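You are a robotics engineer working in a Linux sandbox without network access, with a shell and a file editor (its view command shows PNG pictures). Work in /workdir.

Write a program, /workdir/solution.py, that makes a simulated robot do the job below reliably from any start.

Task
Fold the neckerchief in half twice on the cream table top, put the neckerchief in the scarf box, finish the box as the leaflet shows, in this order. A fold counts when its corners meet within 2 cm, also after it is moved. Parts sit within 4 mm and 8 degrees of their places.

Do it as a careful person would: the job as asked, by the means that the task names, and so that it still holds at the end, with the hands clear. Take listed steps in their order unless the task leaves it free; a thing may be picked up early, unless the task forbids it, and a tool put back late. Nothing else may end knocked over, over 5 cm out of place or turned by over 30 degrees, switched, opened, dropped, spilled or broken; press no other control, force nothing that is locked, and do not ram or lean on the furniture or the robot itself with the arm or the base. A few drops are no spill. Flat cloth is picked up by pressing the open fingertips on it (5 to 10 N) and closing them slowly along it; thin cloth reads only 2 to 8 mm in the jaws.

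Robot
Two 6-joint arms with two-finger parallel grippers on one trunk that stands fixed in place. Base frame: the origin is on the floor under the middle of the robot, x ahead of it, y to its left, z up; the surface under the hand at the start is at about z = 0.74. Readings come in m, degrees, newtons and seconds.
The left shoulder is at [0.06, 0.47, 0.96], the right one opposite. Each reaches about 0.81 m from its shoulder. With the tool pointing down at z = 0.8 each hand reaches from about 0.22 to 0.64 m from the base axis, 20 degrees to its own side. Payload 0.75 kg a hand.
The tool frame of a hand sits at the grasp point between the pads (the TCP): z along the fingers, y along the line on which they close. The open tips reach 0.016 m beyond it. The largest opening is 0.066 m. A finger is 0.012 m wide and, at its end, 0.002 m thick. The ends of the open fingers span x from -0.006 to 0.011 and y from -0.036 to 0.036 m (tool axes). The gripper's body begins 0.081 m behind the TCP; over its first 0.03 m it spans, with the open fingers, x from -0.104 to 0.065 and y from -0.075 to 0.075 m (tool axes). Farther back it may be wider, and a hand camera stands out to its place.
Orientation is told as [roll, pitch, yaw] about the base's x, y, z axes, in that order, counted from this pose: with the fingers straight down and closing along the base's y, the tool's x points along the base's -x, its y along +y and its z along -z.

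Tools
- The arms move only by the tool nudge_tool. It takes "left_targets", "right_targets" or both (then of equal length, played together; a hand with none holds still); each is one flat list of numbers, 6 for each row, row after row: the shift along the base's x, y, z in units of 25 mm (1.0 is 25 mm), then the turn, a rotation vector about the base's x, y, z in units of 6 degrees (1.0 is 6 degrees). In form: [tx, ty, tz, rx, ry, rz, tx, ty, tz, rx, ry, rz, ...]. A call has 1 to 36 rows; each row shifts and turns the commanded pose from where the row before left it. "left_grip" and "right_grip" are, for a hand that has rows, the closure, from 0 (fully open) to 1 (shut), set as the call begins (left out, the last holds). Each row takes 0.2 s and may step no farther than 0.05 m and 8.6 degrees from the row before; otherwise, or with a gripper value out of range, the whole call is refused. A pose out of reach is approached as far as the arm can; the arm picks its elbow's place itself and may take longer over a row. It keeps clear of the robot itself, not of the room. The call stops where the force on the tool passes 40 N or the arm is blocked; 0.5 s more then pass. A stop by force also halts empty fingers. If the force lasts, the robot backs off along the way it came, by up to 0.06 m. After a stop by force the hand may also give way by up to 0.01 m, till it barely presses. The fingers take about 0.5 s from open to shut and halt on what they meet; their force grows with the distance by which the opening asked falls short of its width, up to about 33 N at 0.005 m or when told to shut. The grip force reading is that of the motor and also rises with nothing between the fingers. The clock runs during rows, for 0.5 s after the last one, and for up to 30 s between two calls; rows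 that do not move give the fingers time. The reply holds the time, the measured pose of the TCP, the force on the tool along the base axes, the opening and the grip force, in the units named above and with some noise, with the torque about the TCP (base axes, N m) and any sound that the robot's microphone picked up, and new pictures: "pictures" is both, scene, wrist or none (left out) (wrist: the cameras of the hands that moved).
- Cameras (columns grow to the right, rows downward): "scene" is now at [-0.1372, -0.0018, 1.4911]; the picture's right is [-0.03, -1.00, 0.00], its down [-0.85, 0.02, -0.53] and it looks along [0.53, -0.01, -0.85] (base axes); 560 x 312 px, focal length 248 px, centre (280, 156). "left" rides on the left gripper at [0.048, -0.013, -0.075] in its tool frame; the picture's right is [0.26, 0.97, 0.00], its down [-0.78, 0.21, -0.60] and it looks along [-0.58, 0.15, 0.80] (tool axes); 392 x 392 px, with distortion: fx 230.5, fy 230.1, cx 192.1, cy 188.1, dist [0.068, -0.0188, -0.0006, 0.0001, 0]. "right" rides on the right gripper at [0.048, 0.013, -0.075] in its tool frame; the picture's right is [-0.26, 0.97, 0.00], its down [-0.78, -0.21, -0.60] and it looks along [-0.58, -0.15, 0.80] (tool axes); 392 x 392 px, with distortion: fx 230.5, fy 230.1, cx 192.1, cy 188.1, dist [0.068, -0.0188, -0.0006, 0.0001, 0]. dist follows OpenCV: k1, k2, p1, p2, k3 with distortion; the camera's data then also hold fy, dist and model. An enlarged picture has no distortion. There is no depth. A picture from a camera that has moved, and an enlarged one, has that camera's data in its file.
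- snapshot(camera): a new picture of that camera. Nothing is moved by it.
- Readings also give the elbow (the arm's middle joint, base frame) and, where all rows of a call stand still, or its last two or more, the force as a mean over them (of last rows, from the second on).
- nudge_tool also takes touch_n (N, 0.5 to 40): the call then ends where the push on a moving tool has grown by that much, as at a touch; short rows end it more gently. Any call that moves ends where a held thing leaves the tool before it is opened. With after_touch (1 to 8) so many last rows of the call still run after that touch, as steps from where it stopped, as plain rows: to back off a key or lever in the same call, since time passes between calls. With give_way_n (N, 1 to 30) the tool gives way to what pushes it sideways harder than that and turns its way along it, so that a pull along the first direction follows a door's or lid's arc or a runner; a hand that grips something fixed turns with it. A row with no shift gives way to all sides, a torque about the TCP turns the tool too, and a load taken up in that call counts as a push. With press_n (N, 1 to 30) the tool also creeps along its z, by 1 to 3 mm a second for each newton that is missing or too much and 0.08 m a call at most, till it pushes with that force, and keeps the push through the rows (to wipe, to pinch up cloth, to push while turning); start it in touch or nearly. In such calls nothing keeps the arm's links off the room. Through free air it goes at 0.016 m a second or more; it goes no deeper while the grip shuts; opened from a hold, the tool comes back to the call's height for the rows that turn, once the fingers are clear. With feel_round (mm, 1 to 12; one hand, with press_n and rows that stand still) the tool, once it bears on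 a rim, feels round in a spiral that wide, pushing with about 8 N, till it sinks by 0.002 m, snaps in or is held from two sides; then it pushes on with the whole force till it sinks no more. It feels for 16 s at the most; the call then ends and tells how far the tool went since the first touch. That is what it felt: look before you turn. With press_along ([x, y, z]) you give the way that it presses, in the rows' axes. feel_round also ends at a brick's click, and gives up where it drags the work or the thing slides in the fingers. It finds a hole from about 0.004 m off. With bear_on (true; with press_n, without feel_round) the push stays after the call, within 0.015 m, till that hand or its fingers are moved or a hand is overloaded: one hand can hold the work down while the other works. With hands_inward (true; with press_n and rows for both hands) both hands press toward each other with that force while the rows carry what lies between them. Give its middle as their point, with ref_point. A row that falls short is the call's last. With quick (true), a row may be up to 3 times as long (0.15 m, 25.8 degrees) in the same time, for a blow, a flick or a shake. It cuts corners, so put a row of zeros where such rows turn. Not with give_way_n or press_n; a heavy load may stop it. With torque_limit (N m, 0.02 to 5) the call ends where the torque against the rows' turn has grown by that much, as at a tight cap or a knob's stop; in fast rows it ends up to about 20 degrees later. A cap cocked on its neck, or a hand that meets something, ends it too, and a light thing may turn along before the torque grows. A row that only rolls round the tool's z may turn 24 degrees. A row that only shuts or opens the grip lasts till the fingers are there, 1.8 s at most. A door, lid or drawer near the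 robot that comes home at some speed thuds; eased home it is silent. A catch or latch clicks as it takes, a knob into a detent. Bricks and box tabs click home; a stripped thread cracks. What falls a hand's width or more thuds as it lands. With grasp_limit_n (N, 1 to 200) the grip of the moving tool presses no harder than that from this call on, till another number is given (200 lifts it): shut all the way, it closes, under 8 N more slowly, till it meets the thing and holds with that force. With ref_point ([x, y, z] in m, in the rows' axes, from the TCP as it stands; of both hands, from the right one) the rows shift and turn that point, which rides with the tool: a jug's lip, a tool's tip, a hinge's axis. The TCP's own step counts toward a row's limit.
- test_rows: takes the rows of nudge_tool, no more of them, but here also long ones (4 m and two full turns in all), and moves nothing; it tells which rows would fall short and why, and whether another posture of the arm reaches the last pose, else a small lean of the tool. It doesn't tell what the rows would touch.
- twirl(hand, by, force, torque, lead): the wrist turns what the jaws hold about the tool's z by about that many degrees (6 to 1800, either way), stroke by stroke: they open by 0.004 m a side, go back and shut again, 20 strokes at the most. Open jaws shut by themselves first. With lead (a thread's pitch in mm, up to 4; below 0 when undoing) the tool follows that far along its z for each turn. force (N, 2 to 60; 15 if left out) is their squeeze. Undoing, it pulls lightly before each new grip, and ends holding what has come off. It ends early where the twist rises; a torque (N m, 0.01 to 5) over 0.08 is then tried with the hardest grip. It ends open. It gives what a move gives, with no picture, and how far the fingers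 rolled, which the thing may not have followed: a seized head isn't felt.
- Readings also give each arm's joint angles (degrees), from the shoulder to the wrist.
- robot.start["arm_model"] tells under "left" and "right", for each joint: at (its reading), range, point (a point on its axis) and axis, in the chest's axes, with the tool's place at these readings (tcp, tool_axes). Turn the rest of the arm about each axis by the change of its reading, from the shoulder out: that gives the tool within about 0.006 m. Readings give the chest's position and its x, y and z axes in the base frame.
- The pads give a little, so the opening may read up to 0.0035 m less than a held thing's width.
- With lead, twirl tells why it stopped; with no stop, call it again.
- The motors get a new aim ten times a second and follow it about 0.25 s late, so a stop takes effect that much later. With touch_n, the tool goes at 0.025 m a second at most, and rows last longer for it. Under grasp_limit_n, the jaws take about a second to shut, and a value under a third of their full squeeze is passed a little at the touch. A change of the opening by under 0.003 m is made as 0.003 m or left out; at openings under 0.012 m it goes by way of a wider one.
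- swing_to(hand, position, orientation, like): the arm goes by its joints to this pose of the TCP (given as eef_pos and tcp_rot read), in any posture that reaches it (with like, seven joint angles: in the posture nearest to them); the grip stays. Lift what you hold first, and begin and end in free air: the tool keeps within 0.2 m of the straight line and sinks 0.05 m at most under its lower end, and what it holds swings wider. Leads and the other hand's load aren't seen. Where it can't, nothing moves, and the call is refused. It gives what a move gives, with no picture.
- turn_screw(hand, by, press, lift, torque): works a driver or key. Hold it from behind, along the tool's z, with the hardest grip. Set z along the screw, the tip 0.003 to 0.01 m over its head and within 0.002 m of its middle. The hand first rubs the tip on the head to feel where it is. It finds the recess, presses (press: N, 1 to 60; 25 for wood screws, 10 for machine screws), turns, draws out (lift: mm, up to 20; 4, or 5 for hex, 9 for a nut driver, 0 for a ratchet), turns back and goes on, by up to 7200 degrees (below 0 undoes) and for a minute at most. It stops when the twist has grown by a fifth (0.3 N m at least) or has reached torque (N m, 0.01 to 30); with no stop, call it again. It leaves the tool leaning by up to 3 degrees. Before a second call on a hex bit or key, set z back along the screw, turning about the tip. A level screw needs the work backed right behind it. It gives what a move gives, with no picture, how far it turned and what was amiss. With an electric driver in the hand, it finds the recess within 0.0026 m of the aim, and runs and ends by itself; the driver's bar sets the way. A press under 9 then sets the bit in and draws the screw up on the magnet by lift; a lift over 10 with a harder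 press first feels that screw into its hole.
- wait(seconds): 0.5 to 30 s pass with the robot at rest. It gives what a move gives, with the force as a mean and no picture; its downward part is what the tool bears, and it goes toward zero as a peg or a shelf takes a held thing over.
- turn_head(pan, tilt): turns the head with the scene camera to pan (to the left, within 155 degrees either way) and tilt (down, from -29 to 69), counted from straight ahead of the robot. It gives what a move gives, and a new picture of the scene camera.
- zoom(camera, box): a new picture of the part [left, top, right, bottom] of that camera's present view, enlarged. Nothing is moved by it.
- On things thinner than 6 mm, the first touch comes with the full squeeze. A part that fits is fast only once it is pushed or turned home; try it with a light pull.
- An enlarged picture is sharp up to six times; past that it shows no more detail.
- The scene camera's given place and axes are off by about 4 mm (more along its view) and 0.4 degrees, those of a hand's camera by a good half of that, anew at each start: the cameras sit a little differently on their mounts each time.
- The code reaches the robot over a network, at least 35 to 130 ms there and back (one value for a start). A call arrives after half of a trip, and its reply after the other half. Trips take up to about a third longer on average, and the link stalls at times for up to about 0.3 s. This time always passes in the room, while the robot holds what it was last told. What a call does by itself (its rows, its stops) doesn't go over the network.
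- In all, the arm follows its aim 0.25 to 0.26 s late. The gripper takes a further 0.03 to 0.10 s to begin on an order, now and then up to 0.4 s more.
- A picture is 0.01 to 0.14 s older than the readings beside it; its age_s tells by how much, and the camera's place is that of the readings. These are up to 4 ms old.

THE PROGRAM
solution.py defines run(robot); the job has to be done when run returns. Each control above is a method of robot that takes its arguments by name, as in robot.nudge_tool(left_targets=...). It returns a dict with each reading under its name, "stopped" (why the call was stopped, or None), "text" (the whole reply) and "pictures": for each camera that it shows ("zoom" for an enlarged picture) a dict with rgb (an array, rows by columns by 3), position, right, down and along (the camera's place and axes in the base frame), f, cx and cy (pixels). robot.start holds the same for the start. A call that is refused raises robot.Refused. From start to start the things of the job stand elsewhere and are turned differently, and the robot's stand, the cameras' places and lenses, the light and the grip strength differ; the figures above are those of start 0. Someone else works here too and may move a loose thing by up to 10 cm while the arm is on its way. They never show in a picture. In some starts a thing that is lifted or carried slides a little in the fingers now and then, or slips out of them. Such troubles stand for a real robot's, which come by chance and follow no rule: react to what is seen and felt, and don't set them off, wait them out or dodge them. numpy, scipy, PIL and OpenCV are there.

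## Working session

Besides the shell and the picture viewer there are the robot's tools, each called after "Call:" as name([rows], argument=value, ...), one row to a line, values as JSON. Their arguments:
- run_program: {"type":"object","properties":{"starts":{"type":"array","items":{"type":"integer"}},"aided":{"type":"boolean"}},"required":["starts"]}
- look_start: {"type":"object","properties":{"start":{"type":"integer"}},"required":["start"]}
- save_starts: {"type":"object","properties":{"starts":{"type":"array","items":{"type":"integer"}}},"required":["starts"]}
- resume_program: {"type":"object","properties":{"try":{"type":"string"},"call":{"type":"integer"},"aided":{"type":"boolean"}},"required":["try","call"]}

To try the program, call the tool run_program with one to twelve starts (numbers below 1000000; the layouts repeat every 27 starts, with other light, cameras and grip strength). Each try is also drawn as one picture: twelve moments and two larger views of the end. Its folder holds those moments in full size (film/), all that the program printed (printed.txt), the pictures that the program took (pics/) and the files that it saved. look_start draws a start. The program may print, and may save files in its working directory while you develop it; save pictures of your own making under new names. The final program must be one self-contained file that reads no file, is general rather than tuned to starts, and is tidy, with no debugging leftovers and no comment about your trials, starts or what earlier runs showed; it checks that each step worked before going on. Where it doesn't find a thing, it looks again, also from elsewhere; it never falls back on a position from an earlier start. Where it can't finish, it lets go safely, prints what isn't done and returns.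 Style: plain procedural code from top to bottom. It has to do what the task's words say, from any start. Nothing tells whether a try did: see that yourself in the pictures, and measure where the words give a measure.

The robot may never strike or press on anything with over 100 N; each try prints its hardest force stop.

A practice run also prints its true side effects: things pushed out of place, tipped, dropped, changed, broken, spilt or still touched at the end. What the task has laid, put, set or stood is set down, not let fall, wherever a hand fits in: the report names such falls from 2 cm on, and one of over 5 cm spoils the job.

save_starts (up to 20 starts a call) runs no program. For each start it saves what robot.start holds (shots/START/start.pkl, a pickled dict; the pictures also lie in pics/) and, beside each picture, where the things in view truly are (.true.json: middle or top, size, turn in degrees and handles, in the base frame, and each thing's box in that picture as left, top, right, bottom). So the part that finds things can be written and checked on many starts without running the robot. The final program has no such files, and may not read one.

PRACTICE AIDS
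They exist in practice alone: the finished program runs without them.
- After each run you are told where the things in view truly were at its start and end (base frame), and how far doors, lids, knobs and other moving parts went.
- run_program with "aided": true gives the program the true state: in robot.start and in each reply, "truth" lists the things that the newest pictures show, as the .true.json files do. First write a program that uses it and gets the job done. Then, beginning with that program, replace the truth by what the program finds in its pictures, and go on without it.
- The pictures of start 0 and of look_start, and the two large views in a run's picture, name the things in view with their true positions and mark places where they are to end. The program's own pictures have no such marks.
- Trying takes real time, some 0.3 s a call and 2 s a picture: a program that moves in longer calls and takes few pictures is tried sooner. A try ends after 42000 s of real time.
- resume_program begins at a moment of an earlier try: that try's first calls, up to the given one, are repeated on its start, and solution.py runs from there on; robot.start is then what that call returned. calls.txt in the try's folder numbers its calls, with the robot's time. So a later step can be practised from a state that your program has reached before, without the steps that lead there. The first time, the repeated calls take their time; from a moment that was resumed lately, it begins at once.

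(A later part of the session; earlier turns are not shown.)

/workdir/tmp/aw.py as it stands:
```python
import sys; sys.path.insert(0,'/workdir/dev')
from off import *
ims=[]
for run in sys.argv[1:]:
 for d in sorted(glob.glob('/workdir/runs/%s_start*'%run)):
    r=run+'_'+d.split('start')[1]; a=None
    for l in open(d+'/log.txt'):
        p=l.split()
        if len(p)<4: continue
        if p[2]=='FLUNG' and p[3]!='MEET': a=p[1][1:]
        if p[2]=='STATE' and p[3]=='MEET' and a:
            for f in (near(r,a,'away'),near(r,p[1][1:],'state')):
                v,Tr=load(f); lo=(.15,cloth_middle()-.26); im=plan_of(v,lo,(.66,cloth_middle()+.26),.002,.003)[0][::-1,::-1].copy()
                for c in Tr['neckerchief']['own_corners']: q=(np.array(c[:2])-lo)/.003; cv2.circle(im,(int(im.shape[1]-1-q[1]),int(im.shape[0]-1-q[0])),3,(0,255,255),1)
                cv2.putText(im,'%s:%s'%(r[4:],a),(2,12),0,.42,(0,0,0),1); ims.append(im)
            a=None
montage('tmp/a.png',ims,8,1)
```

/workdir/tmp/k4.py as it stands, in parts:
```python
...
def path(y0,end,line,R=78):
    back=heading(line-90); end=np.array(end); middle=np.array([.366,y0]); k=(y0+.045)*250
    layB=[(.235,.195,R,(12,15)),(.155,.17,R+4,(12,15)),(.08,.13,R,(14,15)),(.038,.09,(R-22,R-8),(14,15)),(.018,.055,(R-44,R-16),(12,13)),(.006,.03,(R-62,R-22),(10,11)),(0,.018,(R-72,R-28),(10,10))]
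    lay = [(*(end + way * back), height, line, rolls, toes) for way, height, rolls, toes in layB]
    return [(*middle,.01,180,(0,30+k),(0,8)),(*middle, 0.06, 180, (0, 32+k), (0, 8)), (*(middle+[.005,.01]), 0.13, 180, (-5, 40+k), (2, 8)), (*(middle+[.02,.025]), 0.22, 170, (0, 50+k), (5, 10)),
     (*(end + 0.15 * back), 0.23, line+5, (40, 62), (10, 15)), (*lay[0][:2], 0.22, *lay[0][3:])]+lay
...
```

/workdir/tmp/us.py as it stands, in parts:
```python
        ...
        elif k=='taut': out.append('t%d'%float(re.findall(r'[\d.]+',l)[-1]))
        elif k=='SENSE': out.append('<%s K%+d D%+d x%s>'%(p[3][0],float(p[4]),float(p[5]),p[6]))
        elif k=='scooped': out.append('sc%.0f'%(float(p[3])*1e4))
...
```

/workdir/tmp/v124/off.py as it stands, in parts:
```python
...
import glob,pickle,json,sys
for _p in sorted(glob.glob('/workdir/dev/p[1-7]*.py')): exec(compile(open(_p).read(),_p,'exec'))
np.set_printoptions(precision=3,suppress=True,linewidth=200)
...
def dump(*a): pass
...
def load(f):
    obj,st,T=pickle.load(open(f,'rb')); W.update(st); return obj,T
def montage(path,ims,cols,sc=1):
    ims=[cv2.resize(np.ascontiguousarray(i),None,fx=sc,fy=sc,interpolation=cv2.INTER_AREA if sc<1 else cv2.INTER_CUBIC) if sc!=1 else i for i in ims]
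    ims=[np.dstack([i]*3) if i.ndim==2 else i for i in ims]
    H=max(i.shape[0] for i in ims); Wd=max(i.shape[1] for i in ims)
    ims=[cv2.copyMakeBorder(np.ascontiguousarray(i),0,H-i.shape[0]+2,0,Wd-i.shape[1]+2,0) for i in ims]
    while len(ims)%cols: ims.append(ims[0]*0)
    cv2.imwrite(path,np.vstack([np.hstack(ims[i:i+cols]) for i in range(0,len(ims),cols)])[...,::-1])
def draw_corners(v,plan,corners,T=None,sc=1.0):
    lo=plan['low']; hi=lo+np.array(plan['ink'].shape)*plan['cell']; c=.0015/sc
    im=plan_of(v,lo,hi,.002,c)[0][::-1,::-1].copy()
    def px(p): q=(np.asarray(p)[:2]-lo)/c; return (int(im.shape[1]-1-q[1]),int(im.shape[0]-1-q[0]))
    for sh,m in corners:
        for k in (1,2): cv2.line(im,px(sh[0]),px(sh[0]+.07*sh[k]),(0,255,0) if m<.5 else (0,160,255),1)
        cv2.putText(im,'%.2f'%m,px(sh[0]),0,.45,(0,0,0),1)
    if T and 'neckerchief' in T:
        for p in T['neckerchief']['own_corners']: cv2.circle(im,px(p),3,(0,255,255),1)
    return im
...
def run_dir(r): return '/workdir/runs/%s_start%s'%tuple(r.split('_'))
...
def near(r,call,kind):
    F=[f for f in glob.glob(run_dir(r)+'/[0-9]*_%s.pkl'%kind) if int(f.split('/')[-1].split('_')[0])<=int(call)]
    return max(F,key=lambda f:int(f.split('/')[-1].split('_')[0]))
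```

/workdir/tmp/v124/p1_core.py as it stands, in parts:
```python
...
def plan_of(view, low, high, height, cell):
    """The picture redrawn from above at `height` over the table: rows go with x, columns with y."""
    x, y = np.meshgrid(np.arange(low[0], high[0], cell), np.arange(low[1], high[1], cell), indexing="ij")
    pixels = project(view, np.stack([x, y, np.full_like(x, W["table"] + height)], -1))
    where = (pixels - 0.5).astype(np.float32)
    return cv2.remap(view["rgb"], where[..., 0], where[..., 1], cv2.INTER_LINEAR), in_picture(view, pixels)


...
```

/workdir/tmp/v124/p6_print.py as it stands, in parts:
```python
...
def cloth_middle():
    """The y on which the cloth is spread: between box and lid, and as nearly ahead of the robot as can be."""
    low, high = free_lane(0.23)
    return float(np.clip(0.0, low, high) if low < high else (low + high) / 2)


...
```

View /workdir/tmp/a.png

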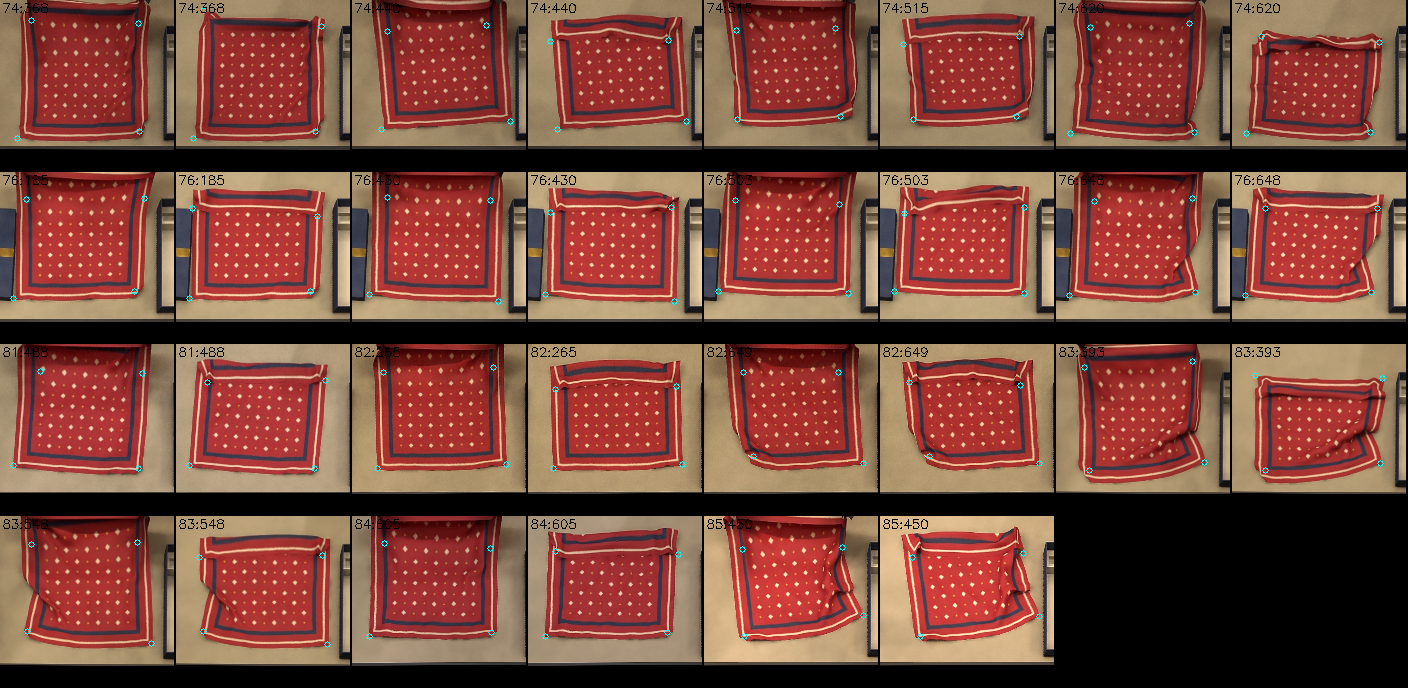

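```bash
cd /workdir; cat > tmp/ld.py <<'E'
import sys; sys.path.insert(0,'/workdir/dev')
from off import *
import re
ims=[]; kinds=sys.argv[1].split(',')
for run in sys.argv[2:]:
 for d in sorted(glob.glob('/workdir/runs/%s_start*'%run),key=lambda d:int(d.split('start')[1])):
    r=run+'_'+d.split('start')[1]; laid=None; T=[]
    for l in open(d+'/log.txt'):
        p=l.split()
        if len(p)<4: continue
        if p[2]=='STEP': T=[]; n=0; S='E'
        if p[2]=='taut': T.append('%d'%float(re.findall(r'[\d.]+',l)[-1]))
        if p[2]=='haul': w=' '.join('%d'%round(float(x)*1e4) for x in re.findall(r'[\d.]+',l.split('] [')[-1]))
        if p[2]=='SENSE': S='%s K%+d D%+d x%s'%(p[3][0],float(p[4]),float(p[5]),p[6])
        if p[2]=='FAR':
            n+=1; laid=p[1][1:]
            if n==1 and p[4].replace('-','o') in kinds:
                v,Tr=load(near(r,laid,'laid')); lo=(.22,cloth_middle()-.25); im=plan_of(v,lo,(.68,cloth_middle()+.25),.002,.0022)[0][::-1,::-1].copy()
                for k,c in enumerate(Tr['neckerchief']['own_corners']): q=(np.array(c[:2])-lo)/.0022; cv2.putText(im,str(k),(int(im.shape[1]-5-q[1]),int(im.shape[0]+3-q[0])),0,.4,(0,255,255),1)
                cv2.putText(im,'%s:%s w%s'%(r,laid,w),(2,12),0,.42,(0,0,0),1); cv2.putText(im,S+' '+'/'.join(T),(2,26),0,.42,(0,0,0),1); ims.append(im)
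print(len(ims)); montage('tmp/a.png',ims[:30],6,1)
E
python3 tmp/ld.py x,To,oT,TT 124; cat > tmp/hs.py <<'E'
import sys,glob,re
for run in sys.argv[1:]:
 for d in sorted(glob.glob('/workdir/runs/%s_start*'%run),key=lambda d:int(d.split('start')[1])):
    t=None; prev='0'
    for l in open(d+'/log.txt'):
        p=l.split()
        if len(p)<4: continue
        if p[2]=='STEP':
            if t: print(t)
            t='%s:%s(%s)'%(d.split('start')[1],p[1][1:],prev) if p[3]=='spread_from_heap' else None; prev=p[3].split('_')[-1][0]+p[3][0]; t0=float(p[0])
        if not t: continue
        if p[2]=='HOLD': t+=' '+(p[3][0].upper() if 'corner' in l else p[3][0])
        if p[2]=='lifted': t+='%d'%round(1e4*float(p[3].strip('[]')))
        if p[2]=='TRAILED' and p[3]=='MEET': t+=' ~'
        if p[2]=='hang0' and p[3]!='MEET': t+=' ='
        if p[2]=='SENSE': t+=' K%+dD%+dx%s'%(float(p[4]),float(p[5]),p[6])
        if p[2]=='taut': t+=' t%d'%float(re.findall(r'[\d.]+',l)[-1])
        if p[2]=='FAR': t+=' '+p[4]
    if t: print(t)
E
python3 tmp/hs.py 124 | sed 's/= ~/=/g'
```

```text
22
67:142(0) R24 ~ L21 = L24 t300 K+1D+1x0 x x x
67:216(hs) R21 ~ L21 = L21 t328 t336 K-1D+1x0 --
74:173(0) R20 ~ l20 = L36 ~ l30 = L30 ~ l17 = L23 t298 K+1D+1x0 x x x
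74:449(es) L23 ~ R20 = L23 t299 K+1D+1x0 T- T- T-
74:524(hs) L13 ~ R20 = R23 t331 t329 K-1D+1x0 --
74:629(es) L23 ~ r23 = R23 t334 K+1D+1x1 x --
76:117(0) R22 ~ l22 = L22 t335 K+1D+1x0 -T -T -T
76:196(hs) L22 ~ r31 = R25 ~ R22 = R22 t289 t299 K-1D+1x0 x x x
76:312(hs) R22 ~ l0 ~ l22 = L39 ~ l17 = L22 t301 K+1D+1x0 T- T- T-
76:514(es) R22 ~ L22 = R28 ~ r22 = R31 ~ r22 = R22 t300 K+1D+1x0 -T -T -T
78:86(0) R22 ~ L22 = R22 t301 K+1D+1x0 --
78:295(fs) R45 ~ l25 = = ~ L25 = L ~ l33 = L ~ l34 = = ~ l30 = L22 = R25
78:467(hs) L22 ~ r22 = R33 ~ r25 = R30 ~ R19 = R60 ~ r22 = R30 ~ r19 = R22 t312 K+1D+1x0 x x x
79:123(0) r24 ~ l24 = L24 = R ~ r22 = R24 t302 K+1D+1x0 x x x
80:164(0) l104
80:184(hs) l36 ~ r29 = L22 = = ~ R22 = R22 t298 K+1D+1x0 --
81:148(0) r26 ~ l0 ~ l22 = R22 = L22 t336 t337 K-1D+1x0 x x x
81:269(hs) L22 ~ R22 = R22 t294 t302 K-1D+1x0 x x x
81:351(hs) R22 ~ L22 = L32 ~ l32 = L38 ~ l35 = L22 t303 K+1D+1x0 -T -T -T
81:577(ff) R22 ~ l22 = L22 t302 K+1D+1x0 --
82:79(0) r22 ~ l22 = R22 = = ~ l22 = L30 ~ l22 = L19 t297 K+1D+1x0 x x x
82:406(fs) R22 ~ ~ l26 = = L22 t290 t351 K-1D+1x0 x x x
82:498(hs) R22 ~ ~ ~ l22 = L22 t281 t294 K-1D+1x0 x x x
82:583(hs) L22 ~ R26 = R22 t299 K+1D+1x0 x T- T-
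83:141(0) R19 ~ l22 = L22 t299 K+1D+1x0 --
83:301(fs) L22 ~ R22 = L24 t315 K+1D+1x0 x x x
83:484(ff) R24 ~ l20 = L22 t301 K+1D+1x0 T- T- T-
84:135(0) r22 ~ l22 = R22 = = ~ L22 = L22 t298 K+1D+1x0 --
84:281(ff) L22 ~ R22 = R22 t298 K+1D+1x0 --
84:430(ff) L31 ~ ~ R22 = = ~ l119 ~ l20 = L0 ~ l29 = L24 t300 K+1D+1x0 --
85:105(0) L22 ~ r22 = R0 ~ r22 = R19 t332 K+1D+1x1 --
85:242(es) L22 ~ r115 ~ r26 = R0 ~ r22 = R26 ~ r33 = R22 t332 K+1D+1x1 --
86:115(0) R22 ~ l22 = R22 = = ~ L19 = R22 t330 K+1D+1x0 --
86:370(fs) R22 ~ l45 = L26 ~ l19 = L22 t332 t331 K-1D+1x1 x x x
86:492(hs) L22 ~ R22 = R29 ~ r22 = R26 ~ R22 = R22 t298 K+1D+1x0 x x --
86:633(hs) R22 ~ l22 = L22 t333 K+1D+1x1 --
```

View /workdir/tmp/a.png

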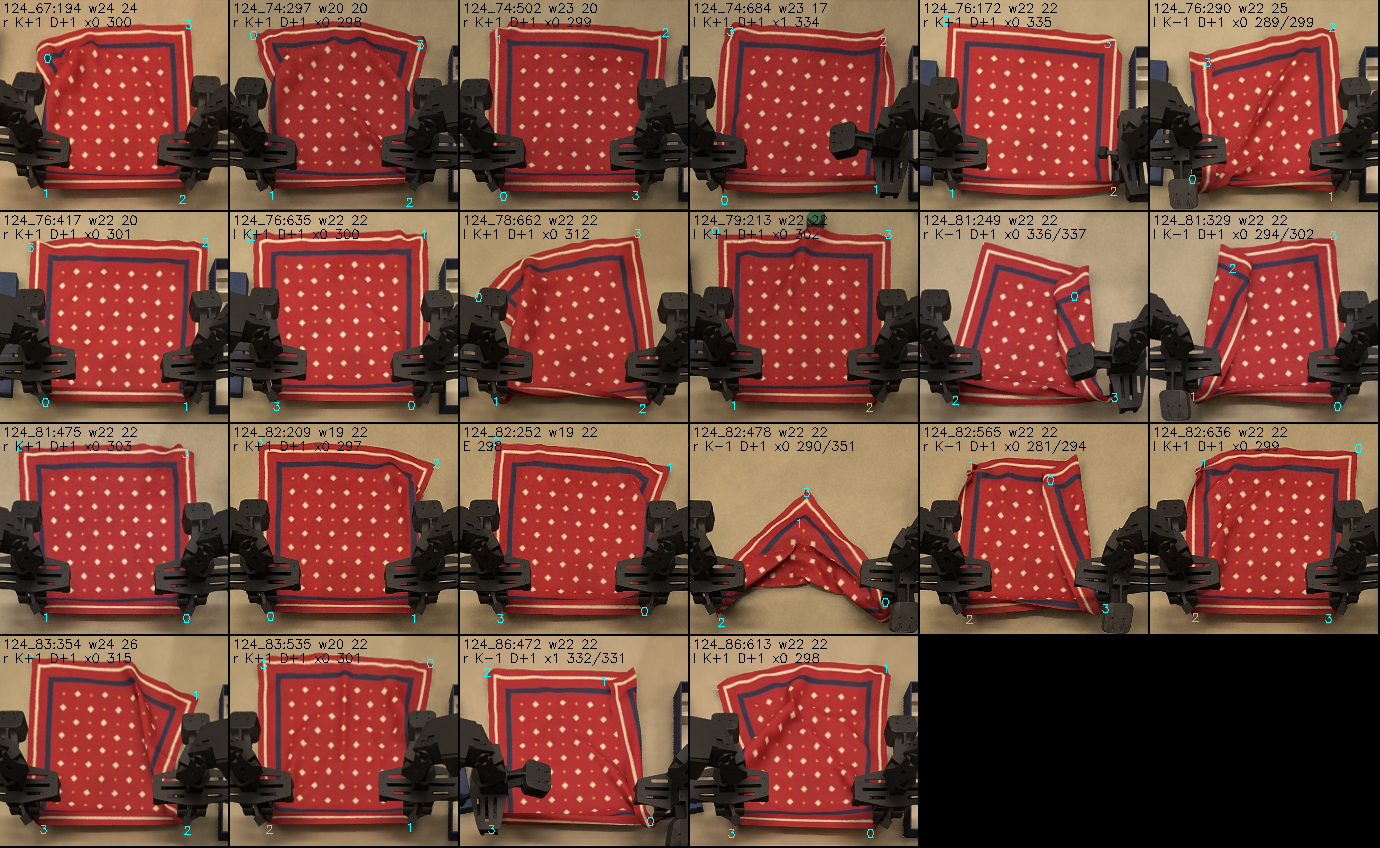

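```bash
cd /workdir; cat > tmp/cp.py <<'E'
import sys,glob,re,numpy as np,pickle
def cs(l,k=1): return np.array([float(x) for x in l.split('[')[k].split(']')[0].replace(',',' ').split()])
def hd(a): return np.array([np.cos(np.radians(a)),np.sin(np.radians(a))])
R=[]
for run in sys.argv[1:]:
 for d in sorted(glob.glob('/workdir/runs/%s_start*'%run)):
    h=None; cnt=[0]*4; kind='first'; nh=0
    for l in open(d+'/log.txt'):
        p=l.split()
        if len(p)<4: continue
        if p[2] in('STATE','TRAILED') and p[3]!='MEET': C=cs(l).reshape(4,3)
        if p[2]=='STEP':
            kind='first'; nh+='heap' in l
            if 'edge' in l:
                for k in np.argsort(C[:,0])[:2]: cnt[k]+=1
        if p[2]=='hang0': kind='h'
        if p[2]=='TRAILED' and p[3]=='MEET': kind='last' if kind=='h' else 'tip'
        if p[2]=='HOLD':
            h=None
            if 'corner' in l: q=l.split(']')[1].split(); h=dict(hand=p[3],xy=cs(l),yaw=float(q[0]),lean=float(q[1]),cost=float(q[3]),kind=kind,r=d[14:]+p[1],nh=nh)
        if h is None: continue
        if p[2]=='close': h['miss']=float(p[-1]); h['sh']=cs(l)/1000
        if p[2]=='pressed': h['off']=cs(l,2)[:2]/1000
        if p[2]=='lifted':
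            ok=h['miss']<.85 and np.linalg.norm(h['sh'])<.012
            t=h['xy']+h['sh']*ok+h['off']; k=np.argmin(np.linalg.norm(C[:,:2]-t,axis=1)); e=t-C[k,:2]; a=hd(h['yaw']+90); s=np.sign((h['xy']-C[k,:2])@a)
            h.update(u=e@a*s*1000,v=abs(e@hd(h['yaw']))*1000,du=h['off']@a*s*1000,z=C[k,2]*1000-740,k=k,w=float(p[3].strip('[],'))*1e4,n=cnt[k]); cnt[k]+=1; R.append(h); h=None
pickle.dump(R,open('tmp/cp.pkl','wb'))
def tab(name,f,bins,S):
    print(name,' '.join('[%g,%g) %d/%d'%(a,b,sum(13<h['w']<24.5 for h in S if a<=f(h)<b),sum(a<=f(h)<b for h in S)) for a,b in zip(bins,bins[1:])))
for kind in('first','tip','last'):
    S=[h for h in R if h['kind']==kind]; print('==',kind,len(S),sum(13<h['w']<24.5 for h in S))
    tab('n',lambda h:h['n'],[0,1,2,3,5,20],S)
    if kind=='last':
        tab('u',lambda h:h['u'],[-50,15,20,24,27,30,33,36,40,99],S); tab('v',lambda h:h['v'],[0,5,9,12,15,18,22,99],S)
        tab('du',lambda h:h['du'],[-20,-5,-3,-1,1,3,5,20],S); tab('z',lambda h:h['z'],[0,2,5,9,13,99],S); tab('odd',lambda h:h['k']%2,[0,1,2],S); tab('cost',lambda h:h['cost'],[0,1,1.5,2,3,4,20],S);tab('miss',lambda h:h['miss'],[0,.1,.2,.3,.5,1],S); tab('lean',lambda h:h['lean'],[-40,-1,1,10,40],S)
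        tab('nh',lambda h:h['nh'],[1,2,3,4,9],S)
E
python3 tmp/cp.py 119 120 121 122 123 124
```

```text
Traceback (most recent call last):
  File "/workdir/tmp/cp.py", line 8, in <module>
    for l in open(d+'/log.txt'):
             ~~~~^^^^^^^^^^^^^^
FileNotFoundError: [Errno 2] No such file or directory: '/workdir/runs/120_start0/log.txt'
```

```bash
cd /workdir; python3 tmp/cp.py 118 119 122 123 124
```

```text
== first 192 175
n [0,1) 62/69 [1,2) 41/48 [2,3) 28/29 [3,5) 35/36 [5,20) 9/10
== tip 154 146
n [0,1) 50/51 [1,2) 29/31 [2,3) 25/26 [3,5) 31/34 [5,20) 11/12
== last 322 253
n [0,1) 89/105 [1,2) 59/77 [2,3) 34/50 [3,5) 52/67 [5,20) 19/23
u [-50,15) 16/22 [15,20) 18/24 [20,24) 16/18 [24,27) 36/40 [27,30) 49/60 [30,33) 58/72 [33,36) 38/53 [36,40) 19/26 [40,99) 3/7
v [0,5) 44/55 [5,9) 57/66 [9,12) 59/72 [12,15) 51/66 [15,18) 25/38 [18,22) 13/19 [22,99) 4/6
du [-20,-5) 0/0 [-5,-3) 7/7 [-3,-1) 7/8 [-1,1) 43/63 [1,3) 94/115 [3,5) 81/99 [5,20) 21/30
z [0,2) 110/128 [2,5) 46/70 [5,9) 39/49 [9,13) 27/39 [13,99) 31/36
odd [0,1) 97/140 [1,2) 156/182
cost [0,1) 170/217 [1,1.5) 17/20 [1.5,2) 20/24 [2,3) 18/23 [3,4) 12/21 [4,20) 16/17
miss [0,0.1) 244/311 [0.1,0.2) 8/9 [0.2,0.3) 0/1 [0.3,0.5) 0/0 [0.5,1) 1/1
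lean [-40,-1) 24/26 [-1,1) 213/270 [1,10) 8/16 [10,40) 8/10
nh [1,2) 69/81 [2,3) 56/82 [3,4) 51/67 [4,9) 73/87
```

```bash
cd /workdir; python3 tmp/f8.py 119 122 123 124 | cut -c1-130; cat tmp/sp.py; grep -h "pinched.*'left'" runs/124_start{83,85,86}/log.txt | grep -v right | awk '{printf "%s %s; ",$2,$5}'
```

```text
L  0 R26 124_83  292 tri lat -2.0 out 18.6 z  5.3 | -1.5 17.1 | -3.0 16.7
L 16 R20 123_73  514 tri lat -1.6 out 15.0 z 11.1 |  1.2 16.3 | -3.7 17.5
L 16 R22 119_34  322 tri lat -6.9 out 18.3 z 11.3 | -5.1 19.7 | -8.2 20.8 tw -23   6 sh  22 => 34
L 16 R29 124_78  239 tri lat -2.0 out 20.8 z  4.9 |  0.1 19.3 | -4.6 18.6 tw -22 -22 sh   7 => 17
L 16 R38 124_86  317 tri lat -5.3 out 19.5 z  8.1 | -4.5 19.5 | -6.1 19.6 tw  22  33 sh -208 => 294
L 17 R28 119_50  291 tri lat -2.8 out 16.6 z  4.4 | -1.8 14.8 | -4.7 14.1 tw  25 -20 sh   4 => 18
L 18 R22 122_61  646 tri lat -4.6 out 21.5 z  3.8 | -4.4 19.4 | -5.3 18.2 tw   7  -8 sh   0 => 16
L 19 R27 123_72  421 tri lat -0.4 out  7.1 z 15.0 |  2.7 10.1 | -1.9 12.4
L 19 R29 119_33  460 tri lat  2.4 out 19.8 z  7.3 |  2.2 19.5 |  2.4 19.2 tw   5 -34 sh -10 => 20
L 20 R22 123_62  408 tri lat -2.9 out 18.3 z  7.6 | -1.9 18.0 | -4.1 18.0
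L 21 R21 124_67  373 tri lat -2.4 out 18.9 z  3.4 | -0.8 17.1 | -4.7 15.3 tw  -8  -5 sh  -2 => 13
L 22 R15 119_27  363 tri lat  4.6 out 14.6 z  8.3 |  5.0 14.6 |  4.2 14.8 tw  53  17 sh  21 => 76
L 29 R22 122_59  309 tri lat -4.9 out 18.3 z  9.2 | -3.9 18.8 | -5.7 19.3 tw  -6   4 sh  12 => 20
L 31 R22 124_79  332 tri lat -2.3 out 19.5 z  6.1 | -1.6 18.9 | -3.3 18.1 tw  19  -1 sh  10 => 10
L 31 R26 124_83  660 tri lat -4.8 out 17.4 z  9.2 | -3.5 17.9 | -5.9 18.5 tw   2 -15 sh   6 => 28
L 31 R36 122_66  311 tri lat  0.5 out 14.3 z  8.0 |  1.3 14.1 | -0.2 14.4 tw  21   3 sh  21 => 27
L 32 R22 122_61  456 tri lat -3.6 out 23.5 z -2.9 | -3.3 18.7 | -5.0 15.4 tw  -2   0 sh   4 => 12
L 34 R19 119_29  406 tri lat -6.9 out 19.8 z  3.1 | -6.4 17.2 | -7.7 16.1 tw -22 -27 sh   2 => 34
L 34 R21 119_31  280 tri lat  2.0 out 17.1 z  3.3 |  1.8 14.9 |  1.2 13.5 tw  12   5 sh   4 => 14
L 35 R22 123_62  421 tri lat -3.3 out 14.5 z 24.8 | -1.6 21.9 | -0.1 31.4 tw  11   8 sh   8 => 27
L 36 R42 119_35  671 tri lat -0.3 out 20.4 z  7.9 |  1.0 20.2 | -1.6 20.4 tw  -9  -3 sh   5 => 21
L 39 R20 123_73  527 tri lat -0.8 out  7.7 z 17.0 |  1.2 11.4 | -0.5 14.6 tw  -6  -4 sh   0 => 16
L 43 R29 124_80  362 tri lat -1.2 out 17.4 z  8.9 |  0.1 17.6 | -2.4 18.4 tw   8  -7 sh   4 => 49
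L 48 R20 122_63  393 tri lat -0.8 out 20.2 z 11.4 |  1.5 21.4 | -2.5 23.1 tw  22  12 sh   6 => 20
L 51 R22 119_45  455 tri lat  1.5 out 17.8 z  5.7 |  1.3 16.6 |  1.0 15.9 tw  15  -2 sh   2 => 18
L 51 R27 123_72  434 tri lat -2.2 out  1.6 z 19.9 |  0.6  6.8 | -2.5 10.2 tw   5   1 sh   3 => 20
L 94 R22 122_59  505 tri lat -4.5 out 17.9 z 15.4 | -0.0 21.2 | -7.5 23.7 tw  -2 -13 sh   2 => 14
L100 R22 124_85  598 tri lat -3.0 out 18.0 z  9.9 | -3.0 18.9 | -2.8 19.5 tw  -1 -19 sh  -2 => 27
L106 R32 119_48  524 tri lat -3.0 out 15.2 z 10.5 | -2.1 16.4 | -3.4 17.3 tw  26  -4 sh  14 => 36
L124 R19 123_69  778 tri lat -1.3 out 19.4 z 14.0 | -0.4 21.9 | -1.3 24.8 tw -13   2 sh   2 => 24
L137 R22 122_66  517 tri lat -5.4 out 18.6 z 14.1 | -3.2 21.0 | -6.8 23.8 tw  -5  -3 sh  -3 => 15
import sys; sys.path.insert(0,'/workdir/dev')
from off import *
ims=[]
for a in sys.argv[2:]:
    r,c=a.split(':')
    for kind in sys.argv[1].split(','):
        o,T=load(near(r,c,kind)); v=o[0]; im=v['rgb'][20:330].copy(); cv2.putText(im,a,(3,15),0,.5,(0,255,0),1); ims.append(im)
montage('tmp/a.png',ims,4,.9)
#165 0.0024)]; #181 0.0022)]; #292 0.0)]; #309 0.0024)]; #338 0.0024)]; #505 0.002)]; #521 0.0022)]; #660 0.0031)]; #113 0.0022)]; #250 0.0022)]; #598 0.01)]; #137 0.0022)]; #179 0.0019)]; #317 0.0016)]; #393 0.0045)]; #410 0.0058)]; #428 0.0019)]; #444 0.0022)]; #500 0.0029)]; #655 0.0022)]; #671 0.0022)]; 
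```

```bash
cd /workdir; cat > tmp/bx.py <<'E'
import sys,glob,re,numpy as np,os
def cs(l): return np.array([float(x) for x in l.split('[')[1].split(']')[0].split()])
def show(c,o,ang):
    a=np.radians(ang); u=np.array([np.cos(a),np.sin(a),0]); v=np.array([np.sin(a),-np.cos(a),0]); c=c[o]; m=max(np.linalg.norm(c[i]-c[j]) for i in range(4) for j in range(i))
    ref=(c[1]+c[2])/2; z=c[:,2].min()
    return ' '.join('%s%d,%d%s'%(n,round((p-ref)@u),round((p-ref)@v),'^%d'%(p[2]-z) if p[2]-z>4 else '') for n,p in zip('DBCA',c))+' =%d'%m
for run in sys.argv[1:]:
 for d in sorted(glob.glob('/workdir/runs/%s_start*'%run),key=lambda d:int(d.split('start')[1])):
    if not os.path.exists(d+'/log.txt'): continue
    t=''; r=run+'_'+d.split('start')[1]; o=None
    for l in open(d+'/log.txt'):
        p=l.split()
        if len(p)<4: continue
        if p[2]=='STATE' and p[3]!='MEET':
            last=cs(l).reshape(4,3)*1000
            if t and '|' not in t: t+=' | '+show(last,o,90).split('=')[1]
        if p[2]=='STEP' and p[3] not in('box_square','GOOD'):
            if t: print(t)
            t=''
            if p[3]=='first_fold': far=np.argsort(-last[:,0])[:2]; far=far[np.argsort(-last[far,1])]; nr=[k for k in np.argsort(-last[:,1]) if k not in far]; o=[far[0],nr[0],nr[1],far[1]]
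        if o is None: continue
        if p[2]=='right' and p[4]!='MEET':
            t=r+' '+show(cs(l).reshape(4,3)*1000,o,0)
            if int(t.split('=')[1])>70: t=''
        if not t: continue
        if p[2] in('TWICE','LOW') and p[2][0]+'[' not in t: t+=' %s[%d %d]'%(p[2][0],*cs(l)[:2].round())
        if p[2]=='IN' : ib=' I[%d %d]'%tuple(cs(l).round())
        if p[2]=='BOXED' and p[3]!='MEET': t+='\n     BOX '+show(cs(l).reshape(4,3)*1000,o,90)+ib
    if t: print(t)
E
python3 tmp/bx.py 117 118 119 122 123 124
```

```text
117_0 D0,-18 B2,2^6 C-2,-2 A-4,1 =20 | 19 T[13 -3]
     BOX D-3,-16 B2,-1^6 C-2,1^5 A-2,6 =22 I[11 2]
117_3 D6,-21 B14,-8 C-14,8 A-2,-12 =35 | 35 T[14 4]
117_4 D-4,-4^15 B-4,-2 C4,2 A-6,-2 =18 | 18 T[3 2]
     BOX D-6,-2^16 B-2,-1 C2,1 A-5,8 =18 I[4 7]
117_6 D-22,-34^19 B-1,2 C1,-2 A-8,0 =44 | 43 T[4 -1]
     BOX D-21,-32^19 B-1,0 C1,0 A-6,4 =43 I[3 -2]
117_8 D-8,-10^11 B4,-2 C-4,2 A-2,-26 =28 | 27 T[8 3]
117_10 D-6,-27^22 B-2,1 C2,-1 A2,-25 =35 | 35 T[12 -2]
117_13 D-6,0^5 B-4,-2 C4,2 A-1,-4 =10 | 10 T[-3 6]
     BOX D-4,2^6 B-2,0 C2,0 A-2,3 =7 I[-3 6]
117_18 D12,-13 B18,-5 C-18,5 A-12,4 =38 | 38 T[6 4]
117_20 D-22,-12 B2,0 C-2,0 A-8,-4 =26 | 25 T[-1 7]
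     BOX D-16,-15 B2,-1 C-2,1 A-6,2 =23 I[0 7]
117_22 D2,-2 B-2,-2 C2,2 A2,-12 =14 | 13 T[0 -1]
     BOX D-2,-5 B1,-4 C-1,4 A-1,8 =13 I[6 1]
118_28 D-2,-3^10 B-3,-1^10 C3,1 A-17,-24 =32 | 32 T[-2 0] L[6 12]
     BOX D-4,0 B-1,0 C1,0 A-3,4 =6 I[2 5]
118_36 D-4,5 B-13,7 C13,-7 A-2,-6 =29 | 30 T[-4 9] L[0 4]
118_38 D-6,-2^18 B-6,-5^14 C6,5 A-3,-17 =23 | 22 T[-2 1] L[15 16]
118_39 D-10,-20 B-2,-2 C2,2 A-6,-26 =30 | 30 T[14 5] L[4 20]
118_39 D2,-21 B2,-1^5 C-2,1 A-6,-12 =22 | 22 T[18 -1] L[0 14]
118_41 D8,-9^8 B-8,-7^14 C8,7 A6,-2 =26 | 26 T[9 -3] L[8 6]
     BOX D7,-8^9 B-6,-8^14 C6,8 A6,8 =23 I[10 -1]
118_43 D-18,0^11 B-1,0 C1,0 A-7,6 =21 | 22 T[-1 11] L[6 2]
118_43 D2,-30^6 B-2,0 C2,0 A-2,-20 =31 | 28
118_44 D-18,-22 B-2,6 C2,-6 A-6,-6 =31 | 31 T[-2 -3] L[0 12]
     BOX D-8,-26 B-4,4 C4,-4 A-1,-4 =29 I[-1 -2]
118_46 D3,-34^5 B-1,-2 C1,2 A6,-28 =36 | 35 T[13 -4] L[6 14]
118_51 D-4,-42^7 B-1,2 C1,-2 A-10,-2 =44 | 44 T[39 -1] L[3 26]
118_51 D0,-12^10 B0,2 C0,-2 A-6,-4 =17 | 17 T[9 -2] L[4 12]
     BOX D-1,-10^10 B0,1 C0,-1 A-3,0 =14 I[8 -1]
118_52 D-2,-2 B-4,2 C4,-2 A-2,-10 =12 | 12 T[-3 2] L[0 0]
     BOX D-4,0 B-1,2 C1,-2 A-2,1 =5 I[-2 5]
118_53 D-25,-10^16 B-2,4 C2,-4 A4,-20 =34 | 33 T[3 18] L[9 12]
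119_29 D-5,-16 B-10,-13 C10,13 A1,7 =32 | 33 T[23 14] L[2 2]
119_31 D-6,2^5 B-2,2 C2,-2 A-4,-12 =14 | 14 T[-3 3] L[2 4]
     BOX D-4,1^7 B1,2 C-1,-2 A-2,3 =8 I[-3 5]
119_33 D11,6^11 B-3,-8^9 C3,8 A1,-2 =19 | 20 T[-3 -2] L[5 16]
119_34 D10,-29^5 B12,5 C-12,-5 A8,5 =34 | 34 T[29 -2] L[6 15]
119_35 D-2,-13^17 B0,0^6 C0,0 A-2,-5 =21 | 20 T[11 -2] L[10 9]
119_45 D-6,0^6 B-4,-2 C4,2 A-14,4 =18 | 18 T[-2 6] L[2 6]
     BOX D-4,0^6 B-1,-2 C1,2 A-13,12 =18 I[0 5]
119_48 D-8,-2^6 B-2,-4 C2,4 A-20,-24 =36 | 35 T[-4 9] L[4 17]
119_50 D-10,4 B2,-9 C-2,9 A-10,-1 =18 | 18 T[-4 3] L[-4 10]
     BOX D-7,2 B4,-8 C-4,8 A-10,8 =21 I[-3 3]
122_59 D-3,-18 B2,0 C-2,0 A-2,-2 =19 | 20 T[13 0] L[2 16]
122_59 D-4,-6 B-4,-6 C4,6 A-4,-2 =14 | 15 T[0 2] L[6 26]
122_61 D2,-8 B-2,2 C2,-2 A-4,-6 =11 | 11 T[4 -3] L[-2 10]
122_61 D-4,-2^15 B-4,0^11 C4,0 A-12,6 =18 | 18 T[4 2] L[8 0]
122_63 D0,-3 B-1,6 C1,-6 A-10,-11 =19 | 19 T[5 0] L[2 8]
122_66 D-2,-13 B-2,1 C2,-1 A0,-26 =27 | 25 T[6 0] L[0 26]
122_66 D8,-10 B-2,0 C2,0 A0,-2 =15 | 14 T[4 -1] L[0 11]
123_62 D8,-16 B5,4 C-5,-4 A-2,-22 =26 | 26 T[16 -4] L[2 23]
123_69 D5,-18^5 B5,-2^11 C-5,2 A7,4 =23 | 21 T[19 -2] L[0 11]
123_72 D-19,-6 B1,0 C-1,0 A-19,3 =20 | 20 T[2 6] L[5 2]
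123_73 D-5,-10^9 B2,-4 C-2,4 A-11,2 =16 | 15 T[5 3] L[3 1]
     BOX D-7,-6^9 B1,-4 C-1,4 A-8,6 =15 I[6 6]
124_67 D0,-6^6 B0,-2 C0,2 A-6,6 =15 | 16 T[4 -1] L[7 5]
     BOX D-2,-8^6 B1,-4 C-1,4 A-7,10 =19 I[9 3]
124_78 D-12,-2^10 B3,0 C-3,0 A-3,-10 =16 | 16 T[0 9] L[6 2]
124_79 D5,-3 B-1,-1 C1,1 A-1,-21 =22 | 21 T[-5 -5] L[-3 4]
     BOX D-2,0 B-1,0 C1,0 A-1,2 =4 I[-2 -2]
124_80 D0,-6 B0,-4 C0,4 A-34,-32 =48 | 48 T[2 -3] L[5 8]
     BOX D-4,-3^5 B1,-4 C-1,4 A-4,4 =10 I[2 0]
```

```bash
cd /workdir; cat tmp/sq.py; cat tmp/lo.py
```

```text
import sys; sys.path.insert(0,'/workdir/dev')
from off import *
# sq.py cols RUN_S:call[:kind] : plan round the true corners, with them marked
ims=[]
for a in sys.argv[2:]:
    r,c,*k=a.split(':'); k=k[0] if k else 'state'
    F=sorted((int(f.split('/')[-1].split('_')[0]),f) for f in glob.glob(run_dir(r)+'/[0-9]*_%s.pkl'%k)); n,f=[x for x in F if x[0]<=int(c)][-1]
    v,T=load(f); v=v[0] if isinstance(v,tuple) else v; cell=.0009
    C=np.array(T['neckerchief']['own_corners']); m=np.array(T['neckerchief']['centre'][:2]); h=np.array([.135,.135 if k!='drawn' else .2])
    im=plan_of(v,m-h,m+h,.003,cell)[0][::-1,::-1].copy()
    for p in C: q=(p[:2]-m+h)/cell; cv2.circle(im,(int(im.shape[1]-1-q[1]),int(im.shape[0]-1-q[0])),2,(0,255,255),-1)
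    cv2.putText(im,'%s %d'%(r,n),(2,12),0,.4,(0,0,0),1); ims.append(im)
montage('/workdir/tmp/a.png',ims,int(sys.argv[1]))
import sys; sys.path.insert(0,'/workdir/dev')
from off import *
# lo.py RUN hand : low wrist views round the corner
ims=[]
for d in sorted(glob.glob('/workdir/runs/%s_start*'%sys.argv[1]),key=lambda d:int(d.split('start')[1])):
    for f in sorted(glob.glob(d+'/[0-9]*_low.pkl'),key=lambda f:int(f.split('/')[-1].split('_')[0])):
        (v,c,u,w),T=load(f)
        if v['camera']!=sys.argv[2]: continue
        p=project(v,above(c,.005)); k=3; im=cv2.resize(cv2.getRectSubPix(v['rgb'],(84,60),tuple(p-.5)),None,fx=k,fy=k,interpolation=cv2.INTER_CUBIC)
        C=np.array(T['neckerchief']['own_corners']); C=C[np.linalg.norm(C[:,:2]-c,axis=1)<.08]
        for q in project(v,C): cv2.circle(im,tuple(((q-p+[42,30])*k).astype(int)),1,(0,255,255),-1)
        cv2.putText(im,'%s %s %.0f'%(d.split('start')[1],f.split('/')[-1][:4],1000*max(dist(a,b) for a in C for b in C)),(2,12),0,.45,(0,0,0),1); ims.append(im)
montage('/workdir/tmp/a.png',ims,5)
```

```bash
cd /workdir
cat > tmp/sv.py <<'E'
import sys; sys.path.insert(0,'/workdir/dev')
from off import *
ims=[]
for r in sys.argv[1:]:
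    L=open(run_dir(r)+'/log.txt').read().split('\n'); i=next(i for i,l in enumerate(L) if ' TWICE ' in l); c=L[i].split()[1][1:]; c2=next(l for l in L[i:] if ' LOW ' in l).split()[1][1:]
    v,T=load(near(r,c,'state')); cell=.001
    C=np.array(T['neckerchief']['own_corners']); m=np.array(T['neckerchief']['centre'][:2]); h=np.array([.125,.125])
    im=plan_of(v,m-h,m+h,.003,cell)[0][::-1,::-1].copy()
    for p in C: q=(p[:2]-m+h)/cell; cv2.circle(im,(int(im.shape[1]-1-q[1]),int(im.shape[0]-1-q[0])),2,(0,255,255),-1)
    cv2.putText(im,'%s %s'%(r,c),(2,12),0,.4,(0,0,0),1)
    (v,*_),T=load(near(r,c2,'low')); ims.append(np.hstack([im[:250],v['rgb'][:250]]))
montage('tmp/a.png',ims,2)
E
python3 tmp/sv.py 122_59 123_62 123_69 119_34 118_46 119_35
```

```text
(no output)
```

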